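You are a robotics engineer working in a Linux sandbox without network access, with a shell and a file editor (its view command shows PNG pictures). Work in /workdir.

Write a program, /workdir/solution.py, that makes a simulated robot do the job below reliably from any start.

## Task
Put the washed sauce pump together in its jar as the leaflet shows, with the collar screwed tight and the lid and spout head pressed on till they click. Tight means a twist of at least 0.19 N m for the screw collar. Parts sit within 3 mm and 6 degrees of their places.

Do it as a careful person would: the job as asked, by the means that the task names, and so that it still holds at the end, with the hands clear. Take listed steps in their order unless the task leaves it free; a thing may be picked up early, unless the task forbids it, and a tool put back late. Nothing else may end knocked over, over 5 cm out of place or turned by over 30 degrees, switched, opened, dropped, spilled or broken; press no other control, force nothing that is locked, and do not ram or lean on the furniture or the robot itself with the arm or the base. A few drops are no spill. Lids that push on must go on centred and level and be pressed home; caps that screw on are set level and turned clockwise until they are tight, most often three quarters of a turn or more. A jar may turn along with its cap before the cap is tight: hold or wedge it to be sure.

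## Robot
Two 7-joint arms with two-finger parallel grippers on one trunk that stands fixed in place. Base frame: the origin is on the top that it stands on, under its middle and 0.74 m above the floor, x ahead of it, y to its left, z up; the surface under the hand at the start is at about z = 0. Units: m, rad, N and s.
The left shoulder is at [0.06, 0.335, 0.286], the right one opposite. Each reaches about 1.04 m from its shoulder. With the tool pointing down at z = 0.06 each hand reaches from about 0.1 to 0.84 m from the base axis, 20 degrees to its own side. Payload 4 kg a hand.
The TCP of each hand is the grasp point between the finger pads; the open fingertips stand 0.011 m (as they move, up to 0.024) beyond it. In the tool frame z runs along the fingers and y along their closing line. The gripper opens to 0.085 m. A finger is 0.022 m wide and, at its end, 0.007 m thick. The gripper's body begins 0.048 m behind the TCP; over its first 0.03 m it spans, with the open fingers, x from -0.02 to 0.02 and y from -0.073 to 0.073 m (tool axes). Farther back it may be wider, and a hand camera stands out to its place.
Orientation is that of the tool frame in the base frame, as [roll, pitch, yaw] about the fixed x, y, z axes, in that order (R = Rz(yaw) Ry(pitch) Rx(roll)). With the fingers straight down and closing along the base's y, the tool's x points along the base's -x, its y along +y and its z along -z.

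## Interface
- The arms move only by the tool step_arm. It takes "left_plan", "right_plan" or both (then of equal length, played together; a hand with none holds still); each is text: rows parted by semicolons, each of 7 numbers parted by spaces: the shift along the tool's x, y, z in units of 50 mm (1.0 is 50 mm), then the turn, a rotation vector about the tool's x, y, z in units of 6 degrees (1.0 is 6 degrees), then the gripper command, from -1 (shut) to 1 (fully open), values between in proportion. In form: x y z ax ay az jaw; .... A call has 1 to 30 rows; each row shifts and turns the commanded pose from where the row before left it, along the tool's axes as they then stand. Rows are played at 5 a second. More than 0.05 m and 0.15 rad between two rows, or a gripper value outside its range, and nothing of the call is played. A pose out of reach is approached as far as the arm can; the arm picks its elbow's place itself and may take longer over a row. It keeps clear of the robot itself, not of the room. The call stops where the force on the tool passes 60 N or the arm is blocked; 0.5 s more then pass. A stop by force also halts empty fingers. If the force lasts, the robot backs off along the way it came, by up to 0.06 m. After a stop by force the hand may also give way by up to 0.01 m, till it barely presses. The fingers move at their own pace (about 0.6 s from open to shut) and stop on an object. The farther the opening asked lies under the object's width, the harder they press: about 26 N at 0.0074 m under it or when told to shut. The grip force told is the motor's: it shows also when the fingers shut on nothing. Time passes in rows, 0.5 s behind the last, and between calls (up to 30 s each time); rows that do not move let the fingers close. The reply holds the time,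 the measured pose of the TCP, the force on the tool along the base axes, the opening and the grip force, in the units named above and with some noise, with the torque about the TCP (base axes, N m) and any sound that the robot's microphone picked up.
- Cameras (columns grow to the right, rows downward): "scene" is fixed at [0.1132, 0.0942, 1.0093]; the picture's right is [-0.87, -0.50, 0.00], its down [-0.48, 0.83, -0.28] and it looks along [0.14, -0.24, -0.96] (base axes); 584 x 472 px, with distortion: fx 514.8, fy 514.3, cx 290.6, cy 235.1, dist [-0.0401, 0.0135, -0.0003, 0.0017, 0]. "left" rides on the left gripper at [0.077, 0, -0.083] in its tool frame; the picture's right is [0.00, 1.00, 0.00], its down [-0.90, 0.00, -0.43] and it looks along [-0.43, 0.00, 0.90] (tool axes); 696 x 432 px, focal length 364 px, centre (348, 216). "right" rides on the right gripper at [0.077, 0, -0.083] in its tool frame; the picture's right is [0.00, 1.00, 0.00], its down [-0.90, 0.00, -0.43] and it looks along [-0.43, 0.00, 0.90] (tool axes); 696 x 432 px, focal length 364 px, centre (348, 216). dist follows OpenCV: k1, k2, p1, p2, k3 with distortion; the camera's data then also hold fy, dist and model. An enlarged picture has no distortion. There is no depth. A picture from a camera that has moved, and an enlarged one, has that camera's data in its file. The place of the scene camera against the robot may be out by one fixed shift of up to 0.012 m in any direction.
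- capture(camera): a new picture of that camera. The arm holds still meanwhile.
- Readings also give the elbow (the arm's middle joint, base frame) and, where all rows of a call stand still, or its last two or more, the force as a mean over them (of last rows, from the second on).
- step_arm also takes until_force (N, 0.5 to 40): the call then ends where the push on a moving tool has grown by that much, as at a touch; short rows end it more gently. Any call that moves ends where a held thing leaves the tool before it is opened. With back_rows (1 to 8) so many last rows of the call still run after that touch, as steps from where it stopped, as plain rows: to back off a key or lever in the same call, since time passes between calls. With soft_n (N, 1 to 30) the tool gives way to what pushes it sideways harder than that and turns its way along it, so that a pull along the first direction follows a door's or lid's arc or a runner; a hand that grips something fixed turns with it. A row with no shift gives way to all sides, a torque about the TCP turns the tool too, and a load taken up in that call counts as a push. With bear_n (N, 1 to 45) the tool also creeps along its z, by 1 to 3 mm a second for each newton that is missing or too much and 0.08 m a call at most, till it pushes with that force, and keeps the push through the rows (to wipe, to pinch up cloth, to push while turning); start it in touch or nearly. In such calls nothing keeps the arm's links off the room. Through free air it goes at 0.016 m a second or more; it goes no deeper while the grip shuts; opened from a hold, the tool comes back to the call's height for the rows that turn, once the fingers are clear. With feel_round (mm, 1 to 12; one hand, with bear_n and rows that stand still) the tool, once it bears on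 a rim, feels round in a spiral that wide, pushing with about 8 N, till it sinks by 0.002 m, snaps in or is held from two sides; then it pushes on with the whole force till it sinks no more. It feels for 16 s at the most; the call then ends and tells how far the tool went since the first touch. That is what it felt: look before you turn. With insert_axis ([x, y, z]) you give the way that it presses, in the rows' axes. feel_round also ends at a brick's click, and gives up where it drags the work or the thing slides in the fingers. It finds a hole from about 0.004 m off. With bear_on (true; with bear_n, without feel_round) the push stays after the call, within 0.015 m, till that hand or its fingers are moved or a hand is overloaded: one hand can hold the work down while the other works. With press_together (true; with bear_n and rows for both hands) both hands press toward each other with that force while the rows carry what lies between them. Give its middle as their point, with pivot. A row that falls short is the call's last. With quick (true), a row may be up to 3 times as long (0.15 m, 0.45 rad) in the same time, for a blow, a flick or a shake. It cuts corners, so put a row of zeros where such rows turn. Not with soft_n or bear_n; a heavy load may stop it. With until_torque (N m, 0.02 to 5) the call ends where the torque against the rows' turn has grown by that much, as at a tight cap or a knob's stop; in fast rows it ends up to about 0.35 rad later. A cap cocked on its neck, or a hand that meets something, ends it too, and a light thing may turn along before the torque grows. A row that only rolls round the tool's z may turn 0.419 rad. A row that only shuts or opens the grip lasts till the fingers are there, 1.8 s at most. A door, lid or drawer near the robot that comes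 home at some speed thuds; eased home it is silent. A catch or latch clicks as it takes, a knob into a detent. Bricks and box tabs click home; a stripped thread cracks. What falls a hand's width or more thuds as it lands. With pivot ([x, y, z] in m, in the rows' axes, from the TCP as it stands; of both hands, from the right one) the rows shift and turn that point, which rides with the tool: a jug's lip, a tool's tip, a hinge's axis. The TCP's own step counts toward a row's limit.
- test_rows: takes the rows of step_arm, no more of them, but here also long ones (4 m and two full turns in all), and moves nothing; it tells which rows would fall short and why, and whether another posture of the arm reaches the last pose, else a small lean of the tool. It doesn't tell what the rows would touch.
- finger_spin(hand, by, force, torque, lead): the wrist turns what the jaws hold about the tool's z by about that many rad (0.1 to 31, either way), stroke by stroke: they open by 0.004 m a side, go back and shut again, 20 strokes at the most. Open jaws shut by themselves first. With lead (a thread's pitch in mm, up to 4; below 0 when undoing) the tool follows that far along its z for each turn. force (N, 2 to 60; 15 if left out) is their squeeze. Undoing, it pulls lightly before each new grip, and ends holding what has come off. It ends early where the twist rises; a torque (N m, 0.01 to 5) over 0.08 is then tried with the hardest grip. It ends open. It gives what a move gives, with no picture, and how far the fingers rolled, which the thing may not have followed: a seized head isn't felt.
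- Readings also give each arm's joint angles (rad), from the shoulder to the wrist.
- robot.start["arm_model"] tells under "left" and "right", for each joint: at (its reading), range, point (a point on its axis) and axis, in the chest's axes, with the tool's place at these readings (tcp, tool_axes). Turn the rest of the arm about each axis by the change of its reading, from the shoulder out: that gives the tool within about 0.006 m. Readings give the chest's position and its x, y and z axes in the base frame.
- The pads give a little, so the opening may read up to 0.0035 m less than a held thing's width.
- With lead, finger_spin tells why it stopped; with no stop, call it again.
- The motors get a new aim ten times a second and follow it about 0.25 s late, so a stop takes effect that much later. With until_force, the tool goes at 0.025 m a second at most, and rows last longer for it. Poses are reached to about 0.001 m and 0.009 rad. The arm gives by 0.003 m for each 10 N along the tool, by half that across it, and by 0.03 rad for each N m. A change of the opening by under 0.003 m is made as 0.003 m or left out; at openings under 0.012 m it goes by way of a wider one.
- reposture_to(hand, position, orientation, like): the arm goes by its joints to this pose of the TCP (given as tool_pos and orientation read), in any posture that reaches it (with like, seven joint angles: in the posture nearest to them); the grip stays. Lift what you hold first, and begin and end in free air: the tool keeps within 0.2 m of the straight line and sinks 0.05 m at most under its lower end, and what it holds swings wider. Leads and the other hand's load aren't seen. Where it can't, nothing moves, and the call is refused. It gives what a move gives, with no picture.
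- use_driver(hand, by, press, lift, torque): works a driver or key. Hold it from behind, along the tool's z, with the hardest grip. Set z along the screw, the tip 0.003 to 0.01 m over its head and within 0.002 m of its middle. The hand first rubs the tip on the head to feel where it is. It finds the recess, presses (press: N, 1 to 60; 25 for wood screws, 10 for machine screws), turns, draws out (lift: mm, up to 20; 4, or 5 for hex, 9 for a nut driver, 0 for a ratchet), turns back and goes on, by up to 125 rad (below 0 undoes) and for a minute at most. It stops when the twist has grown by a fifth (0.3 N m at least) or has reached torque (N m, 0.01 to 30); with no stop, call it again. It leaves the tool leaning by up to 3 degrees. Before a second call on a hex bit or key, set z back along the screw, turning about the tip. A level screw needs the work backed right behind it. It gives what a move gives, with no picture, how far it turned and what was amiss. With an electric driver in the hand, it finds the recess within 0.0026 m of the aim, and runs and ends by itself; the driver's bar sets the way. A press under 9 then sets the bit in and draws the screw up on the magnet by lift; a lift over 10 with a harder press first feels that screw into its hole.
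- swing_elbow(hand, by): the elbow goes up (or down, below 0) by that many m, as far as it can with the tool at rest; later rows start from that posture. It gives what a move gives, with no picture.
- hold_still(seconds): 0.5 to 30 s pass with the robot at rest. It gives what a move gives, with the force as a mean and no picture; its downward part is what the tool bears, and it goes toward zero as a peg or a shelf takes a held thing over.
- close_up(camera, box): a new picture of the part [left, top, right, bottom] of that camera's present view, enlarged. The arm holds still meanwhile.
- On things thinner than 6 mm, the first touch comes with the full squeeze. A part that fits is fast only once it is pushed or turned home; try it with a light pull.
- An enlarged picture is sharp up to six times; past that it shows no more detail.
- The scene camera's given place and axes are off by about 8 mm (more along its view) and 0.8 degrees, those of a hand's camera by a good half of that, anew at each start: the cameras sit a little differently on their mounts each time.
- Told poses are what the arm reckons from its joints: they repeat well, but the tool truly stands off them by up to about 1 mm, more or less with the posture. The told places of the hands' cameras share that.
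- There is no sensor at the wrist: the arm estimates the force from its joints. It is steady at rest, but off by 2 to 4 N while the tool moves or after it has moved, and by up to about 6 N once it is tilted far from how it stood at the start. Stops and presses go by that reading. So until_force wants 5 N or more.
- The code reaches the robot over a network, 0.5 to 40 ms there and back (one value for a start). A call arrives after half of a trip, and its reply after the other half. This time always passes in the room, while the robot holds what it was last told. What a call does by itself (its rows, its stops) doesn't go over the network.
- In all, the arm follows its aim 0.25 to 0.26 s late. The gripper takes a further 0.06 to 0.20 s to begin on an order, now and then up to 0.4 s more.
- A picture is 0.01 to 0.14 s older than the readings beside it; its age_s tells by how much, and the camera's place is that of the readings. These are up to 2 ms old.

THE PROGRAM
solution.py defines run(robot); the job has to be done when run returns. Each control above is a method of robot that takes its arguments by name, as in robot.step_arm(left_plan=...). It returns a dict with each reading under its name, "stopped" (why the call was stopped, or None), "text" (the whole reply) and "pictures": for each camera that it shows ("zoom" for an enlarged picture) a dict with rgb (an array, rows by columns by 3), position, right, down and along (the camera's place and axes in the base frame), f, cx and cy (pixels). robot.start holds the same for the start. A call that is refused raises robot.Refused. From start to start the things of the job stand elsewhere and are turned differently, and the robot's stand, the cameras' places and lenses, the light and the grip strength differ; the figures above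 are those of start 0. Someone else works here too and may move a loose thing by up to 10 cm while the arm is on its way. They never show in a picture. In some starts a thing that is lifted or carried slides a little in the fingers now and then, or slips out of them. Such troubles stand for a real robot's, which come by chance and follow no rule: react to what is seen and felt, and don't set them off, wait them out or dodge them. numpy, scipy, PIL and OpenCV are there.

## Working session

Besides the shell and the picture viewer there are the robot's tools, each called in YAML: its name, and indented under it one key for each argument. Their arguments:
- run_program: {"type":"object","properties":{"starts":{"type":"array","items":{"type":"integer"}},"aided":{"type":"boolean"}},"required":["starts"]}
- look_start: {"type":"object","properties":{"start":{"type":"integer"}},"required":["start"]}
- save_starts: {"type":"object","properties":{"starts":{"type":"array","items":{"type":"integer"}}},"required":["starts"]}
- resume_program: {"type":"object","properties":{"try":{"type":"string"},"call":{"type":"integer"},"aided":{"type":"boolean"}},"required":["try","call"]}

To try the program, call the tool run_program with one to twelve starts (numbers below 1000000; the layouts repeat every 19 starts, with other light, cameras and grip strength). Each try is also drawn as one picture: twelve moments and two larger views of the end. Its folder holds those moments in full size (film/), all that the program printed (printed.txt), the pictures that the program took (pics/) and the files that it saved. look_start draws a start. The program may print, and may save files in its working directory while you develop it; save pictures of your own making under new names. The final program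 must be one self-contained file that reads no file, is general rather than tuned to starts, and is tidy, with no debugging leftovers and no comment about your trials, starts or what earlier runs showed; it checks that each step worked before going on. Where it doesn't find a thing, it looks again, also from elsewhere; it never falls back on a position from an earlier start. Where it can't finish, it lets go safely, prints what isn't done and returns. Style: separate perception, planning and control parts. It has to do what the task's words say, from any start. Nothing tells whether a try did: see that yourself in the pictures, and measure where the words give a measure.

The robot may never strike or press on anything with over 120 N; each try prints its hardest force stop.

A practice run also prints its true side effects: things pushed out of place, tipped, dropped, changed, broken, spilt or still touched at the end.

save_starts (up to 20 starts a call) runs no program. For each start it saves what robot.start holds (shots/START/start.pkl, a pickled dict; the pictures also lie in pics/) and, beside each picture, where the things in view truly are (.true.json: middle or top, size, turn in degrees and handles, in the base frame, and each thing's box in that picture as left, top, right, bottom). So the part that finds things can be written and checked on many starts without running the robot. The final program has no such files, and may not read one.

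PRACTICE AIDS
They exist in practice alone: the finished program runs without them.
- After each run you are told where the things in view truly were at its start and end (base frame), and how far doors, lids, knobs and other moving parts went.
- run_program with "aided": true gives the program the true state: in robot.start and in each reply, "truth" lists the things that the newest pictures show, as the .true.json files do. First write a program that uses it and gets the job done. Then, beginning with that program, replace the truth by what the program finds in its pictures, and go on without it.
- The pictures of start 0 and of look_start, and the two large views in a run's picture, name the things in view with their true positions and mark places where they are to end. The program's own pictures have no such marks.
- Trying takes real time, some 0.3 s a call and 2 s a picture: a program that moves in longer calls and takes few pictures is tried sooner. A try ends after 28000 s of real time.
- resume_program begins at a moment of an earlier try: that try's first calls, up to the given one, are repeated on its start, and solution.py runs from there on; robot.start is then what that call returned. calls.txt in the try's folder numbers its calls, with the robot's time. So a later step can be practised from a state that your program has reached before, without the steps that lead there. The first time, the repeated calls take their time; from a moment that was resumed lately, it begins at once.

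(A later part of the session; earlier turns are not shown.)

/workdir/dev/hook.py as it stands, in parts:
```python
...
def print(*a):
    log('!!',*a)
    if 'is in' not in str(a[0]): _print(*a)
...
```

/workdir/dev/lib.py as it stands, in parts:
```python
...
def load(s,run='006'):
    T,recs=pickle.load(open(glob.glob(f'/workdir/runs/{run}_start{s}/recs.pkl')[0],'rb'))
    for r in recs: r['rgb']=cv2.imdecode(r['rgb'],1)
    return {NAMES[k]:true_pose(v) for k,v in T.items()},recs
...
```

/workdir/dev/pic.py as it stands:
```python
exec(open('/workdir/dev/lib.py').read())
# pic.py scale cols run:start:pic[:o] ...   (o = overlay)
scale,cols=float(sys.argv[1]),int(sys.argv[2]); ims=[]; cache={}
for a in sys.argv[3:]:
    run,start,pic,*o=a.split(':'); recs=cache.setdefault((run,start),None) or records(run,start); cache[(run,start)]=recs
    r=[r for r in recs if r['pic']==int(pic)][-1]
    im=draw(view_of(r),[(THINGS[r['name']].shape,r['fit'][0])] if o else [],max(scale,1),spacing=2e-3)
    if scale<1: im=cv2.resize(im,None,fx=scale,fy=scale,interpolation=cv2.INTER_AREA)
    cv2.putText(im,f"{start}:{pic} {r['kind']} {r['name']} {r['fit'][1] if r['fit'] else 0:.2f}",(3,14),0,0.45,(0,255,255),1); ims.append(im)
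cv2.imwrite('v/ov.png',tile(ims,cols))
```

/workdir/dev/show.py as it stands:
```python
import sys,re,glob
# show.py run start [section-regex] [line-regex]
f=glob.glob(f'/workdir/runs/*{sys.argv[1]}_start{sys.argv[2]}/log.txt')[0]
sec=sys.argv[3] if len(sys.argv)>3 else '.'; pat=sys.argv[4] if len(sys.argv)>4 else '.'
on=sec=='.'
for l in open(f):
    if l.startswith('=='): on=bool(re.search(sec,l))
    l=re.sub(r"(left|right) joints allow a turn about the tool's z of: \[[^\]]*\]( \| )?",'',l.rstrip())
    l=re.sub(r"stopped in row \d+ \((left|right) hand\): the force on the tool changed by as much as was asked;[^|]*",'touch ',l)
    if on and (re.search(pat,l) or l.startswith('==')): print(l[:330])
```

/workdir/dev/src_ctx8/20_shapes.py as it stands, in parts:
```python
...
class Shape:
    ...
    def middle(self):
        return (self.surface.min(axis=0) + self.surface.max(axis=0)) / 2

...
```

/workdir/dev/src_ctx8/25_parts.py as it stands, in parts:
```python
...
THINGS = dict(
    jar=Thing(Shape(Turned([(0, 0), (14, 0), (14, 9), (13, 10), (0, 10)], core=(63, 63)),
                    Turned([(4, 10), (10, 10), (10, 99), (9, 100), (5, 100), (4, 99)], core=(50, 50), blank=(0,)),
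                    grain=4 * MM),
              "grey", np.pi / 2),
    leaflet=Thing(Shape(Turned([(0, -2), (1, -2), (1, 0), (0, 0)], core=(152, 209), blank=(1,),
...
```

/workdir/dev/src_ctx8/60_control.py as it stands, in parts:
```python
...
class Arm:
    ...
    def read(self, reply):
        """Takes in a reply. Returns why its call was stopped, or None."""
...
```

View /workdir/v/ov.png

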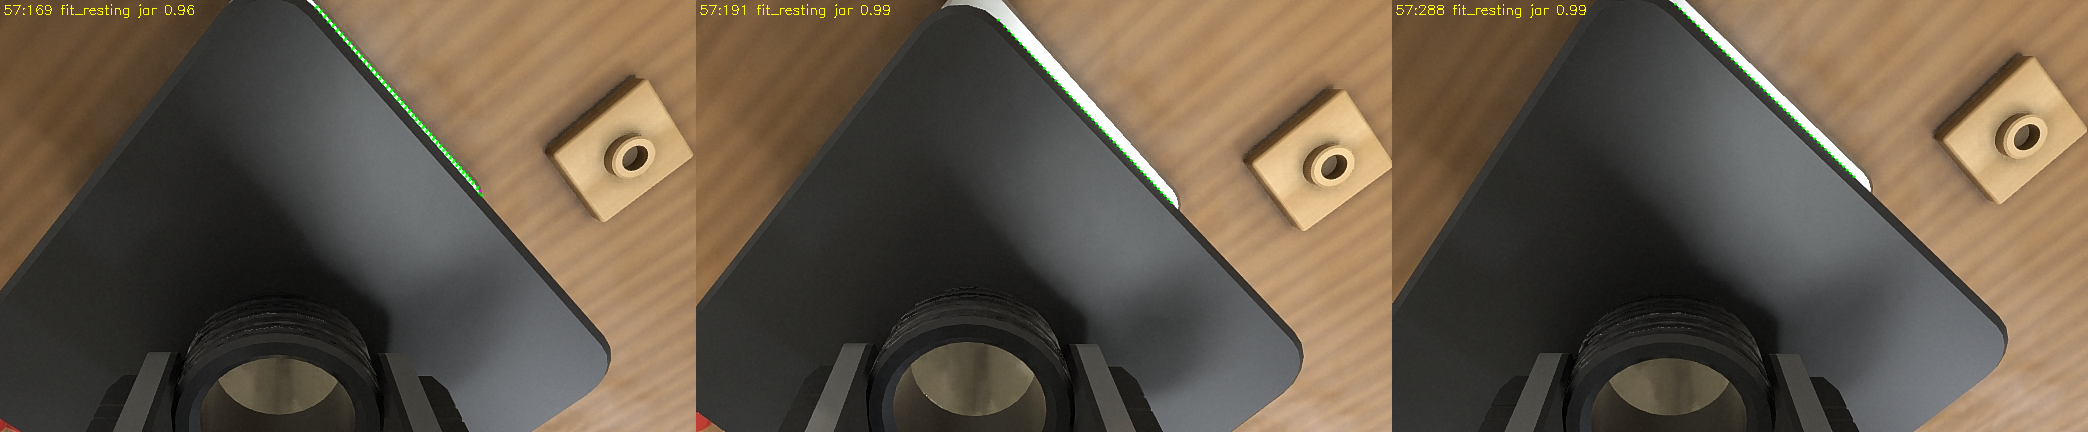

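```bash
cd /workdir && python3 dev/show.py 030 57 collar | grep -v ' hold \|F rate' | cut -c1-220 | tail -32; echo; grep -h "F felt" runs/030_start57/log.txt;  grep -h "F felt \(lid\|collar\)" runs/029*/log.txt runs/030*/log.txt runs/027*/log.txt | awk '{print $3,$7}' | sort | tr '\n' ';'; echo; grep -h "moved jar" runs/0[23]*/log.txt | awk '{print}' | cut -c1-120 | head -20; grep -n -B8 -A2 "plunger is not where" runs/030_start56/log.txt | cut -c1-200
```

```text
  1125 step l t2474.1 p 410.5 -94.7 212.0 F 0.5 1.1 0.0 Tz -0.070 w 76.2 g 0  collar:410 -96 142 y179 t0
  1126 step l t2475.4 p 410.6 -95.3 321.4 F 0.8 0.1 -1.4 Tz -0.030 w 75.5 g 0  collar:410 -96 142 y179 t0
  1127 repo l t2476.7 p 410.3 -95.5 320.4 F 2.1 -0.1 -2.8 Tz 0.000 w 76.2 g 0  collar:410 -96 142 y179 t0
  1128 step l t2477.8 p 410.3 -95.6 254.2 F 0.5 -0.3 1.2 Tz -0.040 w 76.2 g 0  collar:410 -96 142 y179 t0
  1129 step l t2479.5 p 410.2 -95.5 254.3 F 0.5 -0.3 1.2 Tz -0.130 w 84.7 g 0  collar:410 -96 142 y179 t0
   F fit_threaded collar pic 1131 sup 0.74 d -0.4 0.2 9.9 err 0.1 0.8 -0.1 tilt 0.2/0 cpu 0.4
  1132 step l t2482.6 p 410.2 -95.5 254.3 F 0.6 -0.2 1.0 Tz -0.140 w 72.1 g 0  collar:410 -96 142 y179 t0
  1133 step l t2483.7 p 410.5 -95.5 320.3 F 1.8 1.7 -1.9 Tz 0.010 w 72.1 g 0  collar:410 -96 142 y179 t0
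  1134 repo l t2484.4 p 410.5 -95.5 320.0 F 1.6 1.9 -1.6 Tz -0.010 w 72.1 g 0  collar:410 -96 142 y179 t0
  1135 step l t2485.8 p 410.4 -95.1 200.3 F 1.4 2.8 1.5 Tz -0.120 w 72.1 g 0  collar:410 -96 142 y179 t0
  1136 step l t2487.9 p 410.5 -95.6 163.6 F 1.7 0.7 2.2 Tz 0.410 w 72.1 g 0 {'until_force': 10} collar:410 -96 142 y179 t0
  1138 step l t2489.6 p 410.0 -94.5 163.5 F 2.0 -0.1 2.6 Tz 0.000 w 72.1 g 0  collar:410 -96 142 y179 t0
  1140 step l t2491.3 p 409.3 -94.7 163.8 F 1.6 0.6 0.8 Tz 0.050 w 72.1 g 0  collar:410 -96 142 y179 t0
  1141 fing l t2554.2 p 411.1 -95.1 158.9 F 0.9 1.5 0.5 Tz 0.140 w 72.1 g 0 ELBOW y 0.20 j 0.42 0.89 -0.94 1.32 0.71 1.27 2.90 {'by': 20, 'force': 20, 'torque': 0.25, 'lead': 3.0} collar:410 -96 135 y-21 t0  fingers roll
  1142 fing l t2580.0 p 410.9 -95.2 158.9 F 1.0 2.4 0.6 Tz -0.120 w 72.1 g 0 {'by': 20, 'force': 20, 'torque': 0.25, 'lead': 3.0} collar:410 -96 134 y-175 t0 STOP the twist at the wrist rose to the torque asked for finge
  1143 step l t2582.3 p 410.8 -95.1 158.5 F 2.0 1.5 -0.2 Tz -0.020 w 72.1 g 0  collar:410 -96 134 y-175 t0
  1144 step l t2584.2 p 410.8 -95.1 158.7 F 1.7 1.2 0.2 Tz -0.100 w 58.1 g 28  collar:410 -96 134 y-175 t0
  1145 step l t2585.5 p 410.8 -95.1 158.7 F 1.2 1.0 0.2 Tz 0.150 w 58.1 g 27  collar:410 -96 134 y-175 t0
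  1146 step l t2586.8 p 410.8 -95.1 158.6 F 1.0 0.2 -0.6 Tz 0.350 w 58.1 g 28  collar:410 -96 134 y-176 t0
  1147 step l t2588.1 p 410.8 -95.1 158.6 F 1.3 0.4 0.0 Tz 0.370 w 58.1 g 28  collar:410 -96 134 y-177 t0
  1148 step l t2589.8 p 410.8 -95.1 158.6 F 1.5 0.8 -0.3 Tz -0.010 w 72.1 g 0  collar:410 -96 134 y-176 t0
  1149 step l t2591.1 p 410.2 -95.5 208.9 F 1.3 1.0 -0.9 Tz -0.130 w 72.1 g 0  collar:410 -96 134 y-176 t0
  1150 step l t2593.0 p 410.3 -95.5 208.7 F 1.3 1.0 -0.8 Tz -0.110 w 32.0 g 0  collar:410 -96 134 y-176 t0
  1151 step l t2594.5 p 410.2 -94.9 320.6 F 0.7 0.6 1.0 Tz -0.090 w 32.0 g 0  collar:410 -96 134 y-176 t0
  1152 repo l t2596.4 p 410.3 -95.2 319.9 F 2.5 1.9 1.0 Tz -0.040 w 32.0 g 0  collar:410 -96 134 y-176 t0
  1153 step l t2597.8 p 410.0 -94.9 199.7 F 1.2 0.4 1.1 Tz 0.100 w 32.0 g 0  collar:410 -96 134 y-176 t0
  1154 step l t2598.5 p 409.7 -94.7 198.7 F 1.4 0.2 0.7 Tz 0.160 w 32.0 g 0 {'until_force': 10} collar:410 -96 134 y-176 t0
  1155 step l t2599.4 p 410.1 -94.9 188.5 F 2.4 0.2 -0.5 Tz 0.110 w 32.0 g 0 {'until_force': 8} collar:410 -96 134 y-176 t0
  1156 step l t2602.6 p 410.1 -94.8 175.5 F 0.6 1.4 2.1 Tz 0.180 w 32.0 g 0 {'until_force': 15} collar:410 -96 134 y-176 t0 STOP touch
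  1157 step l t2603.5 p 410.1 -95.5 223.6 F 1.6 1.9 -1.5 Tz -0.150 w 32.0 g 0  collar:410 -96 134 y-176 t0
   F felt collar force 15 off 1.8
!! The collar is in.

   F felt lid force 28 off 1.4
   F felt barrel force 15 off 1.2
   F felt collar force 15 off 1.8
   F felt ring force 15 off 1.5
   F felt spout force 28 off 0.4
collar -0.1;collar -0.2;collar -0.3;collar 0.0;collar 0.0;collar 0.0;collar 0.0;collar 0.1;collar 0.1;collar 0.1;collar 0.2;collar 0.2;collar 0.3;collar 0.3;collar 0.4;collar 0.4;collar 0.5;collar 0.8;collar 1.8;lid -0.1;lid -0.1;lid -0.1;lid -0.3;lid -0.4;lid -0.4;lid -0.5;lid -0.6;lid -0.6;lid 0.0;lid 0.0;lid 0.0;lid 0.0;lid 0.0;lid 0.0;lid 0.1;lid 0.2;lid 0.4;lid 0.9;lid 1.2;lid 1.4;
      ** moved jar [0.372, 0.007, 0.05] -107.0 0 -> [0.37, 0.012, 0.05] -107.0 0
      ** moved jar [0.37, 0.012, 0.05] -107.0 0 -> [0.368, 0.014, 0.05] -107.0 0
      ** moved jar [0.373, 0.006, 0.05] -106.0 0 -> [0.371, 0.008, 0.05] -106.0 0
848-  756 step r t1645.3 p 341.4 72.9 35.3 F -0.6 1.0 1.3 Tz 0.110 w 38.1 g 32  spout:369 48 16 y47 t0  
849-  757 hold r t1646.3 p 341.4 72.9 35.3 F -0.7 0.9 1.2 Tz 0.110 w 38.1 g 32  spout:369 48 16 y47 t0  
850-  758 step r t1651.7 p 286.4 39.9 280.4 F 1.9 -0.4 -0.9 Tz 0.000 w 38.1 g 32  spout:323 42 261 y94 t0  
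851-  759 step r t1653.6 p 231.4 5.7 280.1 F 0.0 0.6 -2.6 Tz 0.220 w 38.1 g 32  spout:255 34 260 y141 t0  
852-  760 step r t1655.2 p 192.5 -17.4 279.4 F 0.2 -1.2 0.1 Tz 0.150 w 38.1 g 32  spout:196 19 260 y175 t0  
853-  761 hold r t1656.2 p 192.8 -17.4 279.3 F 0.3 -1.2 0.0 Tz 0.170 w 38.1 g 32  spout:196 19 260 y175 t0  
854-   F fit_held spout pic 762 sup 0.74 d -0.1 -0.3 -0.8 err -0.2 -1.2 -1.7 tilt 0.4/0 dyaw 0.0 cpu 0.3
855-   F fit_resting plunger pic 763 sup 0.17 d -0.2 0.5 0.0 err -0.6 -0.4 0.0 tilt 0.2/0 cpu 0.2
856:!! spout: the plunger is not where it was
857-  764 step r t1659.1 p 247.8 15.6 309.6 F -0.1 0.0 -0.7 Tz -0.090 w 38.1 g 32  spout:277 38 290 y128 t0  
858-  765 step r t1661.0 p 301.8 49.4 310.2 F -1.3 -0.9 0.4 Tz 0.090 w 38.1 g 32  spout:338 43 291 y81 t0  
```

```bash
cd /workdir && export OMP_NUM_THREADS=1 && python3 - <<'EOF'
exec(open('/workdir/dev/lib.py').read())
import collections
rows=collections.defaultdict(list)
for d in sorted(glob.glob('runs/0[23]*_start*')):
    if not os.path.exists(d+'/fits.pkl') or int(d[5:8])<20: continue
    recs=pickle.load(open(d+'/fits.pkl','rb'))
    for i,r in enumerate(recs):
        if r['kind']=='fit_resting' and abs(r['extra'][0]-0.005)<1e-9 and r['truth']:
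            held=recs[i-1]['name'] if recs[i-1]['kind']=='fit_held' else 'ball/spring'
            e=np.linalg.norm((THINGS[r['name']].middle(r['fit'][0])-r['truth']['centre'])[:2])*1e3
            rows[held,r['name']].append((round(r['fit'][1],2),round(e,1),d[5:8],d.split('start')[-1],r['pic']))
for k,v in rows.items():
    print(k,len(v),'low',sorted(v)[:4],'\n    worst',sorted(v,key=lambda x:-x[1])[:4])
EOF
python3 dev/pic.py 1 2 030:56:763:o 030:56:762:o
```

```text
('lid', 'jar') 49 low [(0.0, np.float64(11.0), '030', '57', 195), (0.58, np.float64(0.4), '020', '33', 128), (0.59, np.float64(0.6), '027', '40', 137), (0.61, np.float64(0.6), '029', '51', 133)] 
    worst [(0.98, np.float64(30.0), '030', '57', 322), (0.99, np.float64(25.4), '030', '57', 318), (0.99, np.float64(17.1), '030', '57', 307), (0.73, np.float64(11.8), '030', '57', 303)]
('barrel', 'lid') 33 low [(0.73, np.float64(0.4), '024', '39', 207), (0.74, np.float64(0.8), '021', '40', 491), (0.75, np.float64(0.8), '027', '39', 218), (0.75, np.float64(1.0), '021', '39', 198)] 
    worst [(0.83, np.float64(2.4), '020', '38', 201), (0.81, np.float64(1.4), '029', '53', 181), (0.81, np.float64(1.3), '029', '51', 182), (0.8, np.float64(1.0), '021', '35', 251)]
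('ball/spring', 'barrel') 64 low [(0.79, np.float64(0.3), '024', '39', 319), (0.8, np.float64(0.2), '027', '39', 330), (0.8, np.float64(0.2), '029', '54', 270), (0.8, np.float64(0.6), '021', '35', 370)] 
    worst [(0.89, np.float64(1.7), '020', '38', 275), (0.91, np.float64(1.3), '020', '38', 241), (0.9, np.float64(1.2), '024', '36', 320), (0.85, np.float64(1.2), '030', '44', 370)]
('plunger', 'barrel') 30 low [(0.81, np.float64(0.4), '024', '39', 452), (0.81, np.float64(0.7), '021', '35', 469), (0.81, np.float64(0.8), '029', '54', 311), (0.82, np.float64(0.4), '024', '39', 456)] 
    worst [(0.83, np.float64(1.5), '027', '43', 586), (0.89, np.float64(1.4), '029', '53', 297), (0.86, np.float64(1.3), '029', '51', 298), (0.9, np.float64(1.2), '020', '38', 312)]
('bush', 'plunger') 26 low [(0.7, np.float64(0.7), '027', '47', 709), (0.72, np.float64(0.1), '024', '39', 1845), (0.72, np.float64(1.1), '027', '39', 561), (0.73, np.float64(0.5), '021', '35', 554)] 
    worst [(0.79, np.float64(1.5), '020', '38', 349), (0.74, np.float64(1.4), '029', '48', 336), (0.81, np.float64(1.4), '030', '44', 1247), (0.75, np.float64(1.2), '030', '57', 1075)]
('collar', 'lid') 30 low [(0.76, np.float64(0.3), '024', '34', 719), (0.78, np.float64(0.3), '020', '33', 397), (0.78, np.float64(0.4), '027', '43', 762), (0.78, np.float64(0.8), '020', '33', 375)] 
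    worst [(0.89, np.float64(1.4), '027', '46', 638), (0.79, np.float64(1.1), '029', '52', 460), (0.82, np.float64(1.0), '020', '33', 386), (0.78, np.float64(0.8), '020', '33', 375)]
('ring', 'plunger') 25 low [(0.7, np.float64(0.3), '027', '39', 667), (0.7, np.float64(0.6), '024', '39', 2213), (0.72, np.float64(0.7), '029', '54', 457), (0.72, np.float64(0.7), '030', '56', 693)] 
    worst [(0.81, np.float64(1.0), '029', '49', 462), (0.8, np.float64(0.9), '020', '38', 457), (0.73, np.float64(0.9), '029', '51', 443), (0.79, np.float64(0.8), '024', '36', 644)]
('spout', 'plunger') 29 low [(0.17, np.float64(0.7), '030', '56', 763), (0.65, np.float64(0.2), '027', '43', 923), (0.67, np.float64(0.9), '024', '34', 861), (0.71, np.float64(0.2), '024', '41', 564)] 
    worst [(0.82, np.float64(1.7), '020', '38', 530), (0.82, np.float64(1.4), '020', '38', 534), (0.73, np.float64(1.4), '030', '44', 1488), (0.84, np.float64(1.0), '029', '49', 508)]
```

View /workdir/v/ov.png

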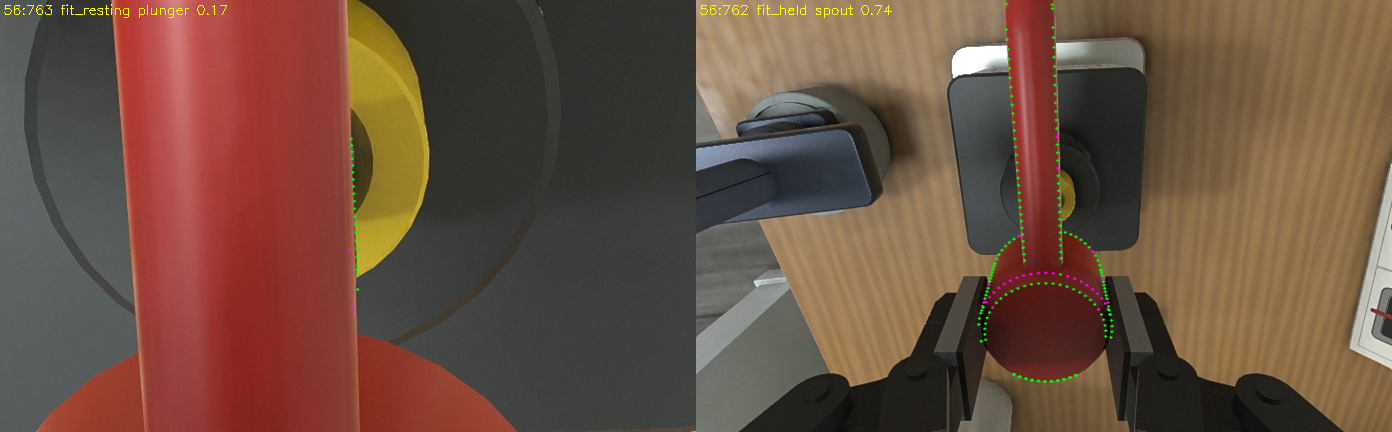

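```bash
cd /workdir && for f in runs/029_start4[89] runs/029_start5[0-2] runs/030_start44 runs/030_start58; do awk '/^== spout/{p=1} p' $f/log.txt | grep -B1 "until_force': 22" | cut -c1-170; done; for f in runs/029_start*; do awk '/^== lid/{p=1} /^== barrel/{p=0} p' $f/log.txt | grep -B1 -A1 "until_force': 22" | cut -c1-170; done
```

```text
      ** moved plunger [0.242, -0.021, 0.146] 125.0 0 -> [0.243, -0.023, 0.146] 125.0 1
  497 step l t1028.0 p 243.5 -22.4 215.3 F -1.1 1.6 14.5 Tz -0.130 w 37.6 g 29 {'until_force': 22} spout:278 -34 195 y73 t1  heard: snap
  515 step l t1049.6 p 205.3 95.2 220.8 F -0.8 0.4 -0.5 Tz 0.290 w 38.0 g 28 {'until_force': 8} spout:212 59 202 y10 t2 STOP touch 
  516 step l t1052.8 p 204.6 94.5 215.3 F -0.3 1.3 16.8 Tz 0.300 w 38.0 g 28 {'until_force': 22} spout:211 58 196 y10 t2  heard: snap
  602 step l t1258.6 p 456.1 80.5 222.2 F 2.7 1.7 2.5 Tz 0.150 w 37.2 g 29 {'until_force': 8} spout:455 49 201 y-3 t1 STOP touch 
  603 step l t1261.5 p 456.5 80.5 216.5 F 3.0 2.7 14.6 Tz 0.250 w 37.2 g 29 {'until_force': 22} spout:456 49 196 y-3 t1  heard: snap
  491 step l t1008.2 p 422.0 108.9 220.7 F 0.1 3.7 -0.7 Tz -0.190 w 37.4 g 37 {'until_force': 8} spout:407 76 201 y-24 t0 STOP touch 
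  492 step l t1011.4 p 421.6 108.6 215.1 F -1.0 2.5 11.0 Tz 0.010 w 37.4 g 37 {'until_force': 22} spout:407 75 196 y-24 t0  heard: snap
  580 step l t1135.2 p 370.2 8.2 222.5 F -1.2 -0.3 0.2 Tz 0.140 w 37.8 g 33 {'until_force': 8} spout:337 17 203 y-106 t1 STOP touch 
  581 step l t1138.7 p 370.2 7.1 215.2 F -2.2 0.5 13.1 Tz 0.080 w 37.8 g 32 {'until_force': 22} spout:337 16 196 y-106 t0  heard: snap
  1495 step r t4162.2 p 222.1 72.8 219.7 F 1.6 -0.6 -2.3 Tz 0.290 w 38.0 g 40 {'until_force': 8} spout:218 38 202 y-6 t0 STOP touch 
  1496 step r t4165.3 p 221.2 73.0 213.9 F 1.9 -0.9 12.3 Tz 0.340 w 38.0 g 40 {'until_force': 22} spout:217 38 195 y-7 t0  heard: snap
  1107 step l t2454.3 p 278.2 46.2 221.2 F 1.7 -2.1 -1.1 Tz 0.270 w 37.2 g 42 {'until_force': 8} spout:313 40 199 y80 t3 STOP touch 
  1108 step l t2457.6 p 279.2 46.1 215.6 F 1.7 -0.5 14.1 Tz 0.320 w 37.2 g 43 {'until_force': 22} spout:314 40 194 y80 t3  heard: snap
      ** slid lid [-0.5  0.5 -2.6] tilt 0 0 Fz 18.5 z 0.1298
  139 step r t346.8 p 243.8 -22.0 129.8 F -3.7 -0.5 18.5 Tz 0.460 w 44.6 g 30 {'until_force': 22} lid:243 -22 109 y73 t0  heard: snap
  140 step r t348.9 p 243.8 -22.1 129.8 F 0.3 0.1 1.0 Tz 0.170 w 64.7 g 0  lid:243 -22 109 y73 t0  
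  142 step l t341.6 p 207.6 90.0 135.5 F 1.3 0.7 0.9 Tz 0.350 w 44.9 g 27 {'until_force': 8} lid:205 94 110 y99 t0 STOP touch 
  143 step l t343.9 p 208.1 89.8 134.0 F -0.3 4.5 18.6 Tz 0.270 w 44.9 g 28 {'until_force': 22} lid:205 94 109 y99 t0  heard: snap
  144 step l t346.5 p 208.1 89.8 134.0 F 1.0 0.5 -0.8 Tz 0.190 w 65.1 g 0  lid:205 94 109 y99 t0  
  135 step l t338.4 p 462.2 85.7 135.7 F 2.2 2.1 3.0 Tz 0.090 w 44.0 g 29 {'until_force': 8} lid:458 86 110 y-3 t0 STOP touch 
  136 step l t340.8 p 462.4 85.5 135.3 F -2.0 5.6 16.2 Tz 0.000 w 43.6 g 29 {'until_force': 22} lid:458 86 110 y-3 t0  
  137 step l t343.3 p 462.2 85.7 135.6 F 2.1 2.1 1.7 Tz 0.110 w 64.0 g 0  lid:457 86 110 y-3 t0  
  140 step l t346.7 p 421.1 108.0 133.1 F -0.5 3.5 0.8 Tz 0.050 w 44.0 g 37 {'until_force': 8} lid:421 108 110 y-114 t0 STOP touch 
  141 step l t348.8 p 421.5 107.8 132.8 F -4.1 5.6 15.2 Tz 0.130 w 44.0 g 38 {'until_force': 22} lid:422 107 110 y-114 t0  
  142 step l t351.4 p 421.4 108.0 133.0 F 0.4 2.8 -0.6 Tz 0.020 w 64.0 g 0  lid:422 108 110 y-114 t0  
  162 step l t385.4 p 372.8 7.2 134.2 F -1.6 -1.0 0.5 Tz 0.050 w 44.2 g 32 {'until_force': 8} lid:373 7 110 y-106 t0 STOP touch 
  163 step l t388.1 p 373.1 6.6 132.6 F -7.0 -0.5 15.7 Tz -0.050 w 44.2 g 32 {'until_force': 22} lid:373 6 109 y-106 t0  heard: snap
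  164 step l t390.2 p 373.1 6.6 132.6 F -0.8 -0.4 -0.2 Tz 0.080 w 64.3 g 0  lid:373 6 109 y-106 t0  
  139 step l t331.5 p 289.4 47.8 134.0 F -3.2 -0.5 0.6 Tz 0.050 w 44.8 g 29 {'until_force': 8} lid:289 47 110 y3 t0 STOP touch 
  140 step l t334.0 p 289.4 47.5 131.7 F -3.2 -1.6 18.4 Tz 0.130 w 44.8 g 29 {'until_force': 22} lid:289 47 109 y3 t0  heard: snap
  141 step l t336.6 p 289.4 47.5 131.6 F -1.6 -0.9 1.6 Tz 0.020 w 64.8 g 0  lid:289 47 109 y3 t0  
  140 step l t356.1 p 411.7 29.1 133.8 F 0.7 0.2 2.9 Tz 0.100 w 44.0 g 40 {'until_force': 8} lid:412 29 110 y-36 t0 STOP touch 
  141 step l t358.8 p 411.4 29.5 132.4 F -0.4 0.7 1.3 Tz 0.060 w 44.0 g 40 {'until_force': 22} lid:412 29 109 y-36 t0 STOP touch heard: snap
  142 step l t360.7 p 411.5 28.7 132.9 F -0.6 0.0 0.3 Tz 0.050 w 65.2 g 0  lid:412 29 109 y-36 t0  
  154 step l t347.7 p 362.5 127.3 133.2 F 0.9 -0.9 0.8 Tz 0.080 w 44.4 g 33 {'until_force': 8} lid:362 127 110 y114 t0 STOP touch 
  155 step l t350.2 p 363.0 126.9 131.9 F -1.4 3.3 17.6 Tz 0.230 w 44.4 g 34 {'until_force': 22} lid:363 127 109 y114 t0  heard: snap
  156 step l t352.3 p 363.0 126.9 131.9 F 0.7 0.3 0.5 Tz 0.220 w 64.3 g 0  lid:363 127 109 y114 t0  
```

```bash
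cd /workdir && for f in runs/02[0179]_start* runs/024_start* runs/030_start*; do grep -v '\*\*' $f/log.txt | grep -B1 "until_force': 22" | grep "until_force': 8" | awk -v f=$f '{ if ($0 ~ /STOP touch/) t++; else print f, $0 } END {print "touch", t+0}' ; done | cut -c1-190 | sort | uniq -c | sort -rn | head; grep -h "F felt lid" runs/0[23]*/log.txt | awk '$7>0.6' | wc -l; grep -l "F felt lid force 28 off \(0.[7-9]\|1\)" runs/0[23]*/log.txt
```

```text
     24 touch 2
     13 touch 1
     10 touch 0
      1 touch 3
4
runs/020_start33/log.txt
runs/027_start40/log.txt
runs/030_start57/log.txt
runs/030_start59/log.txt
```

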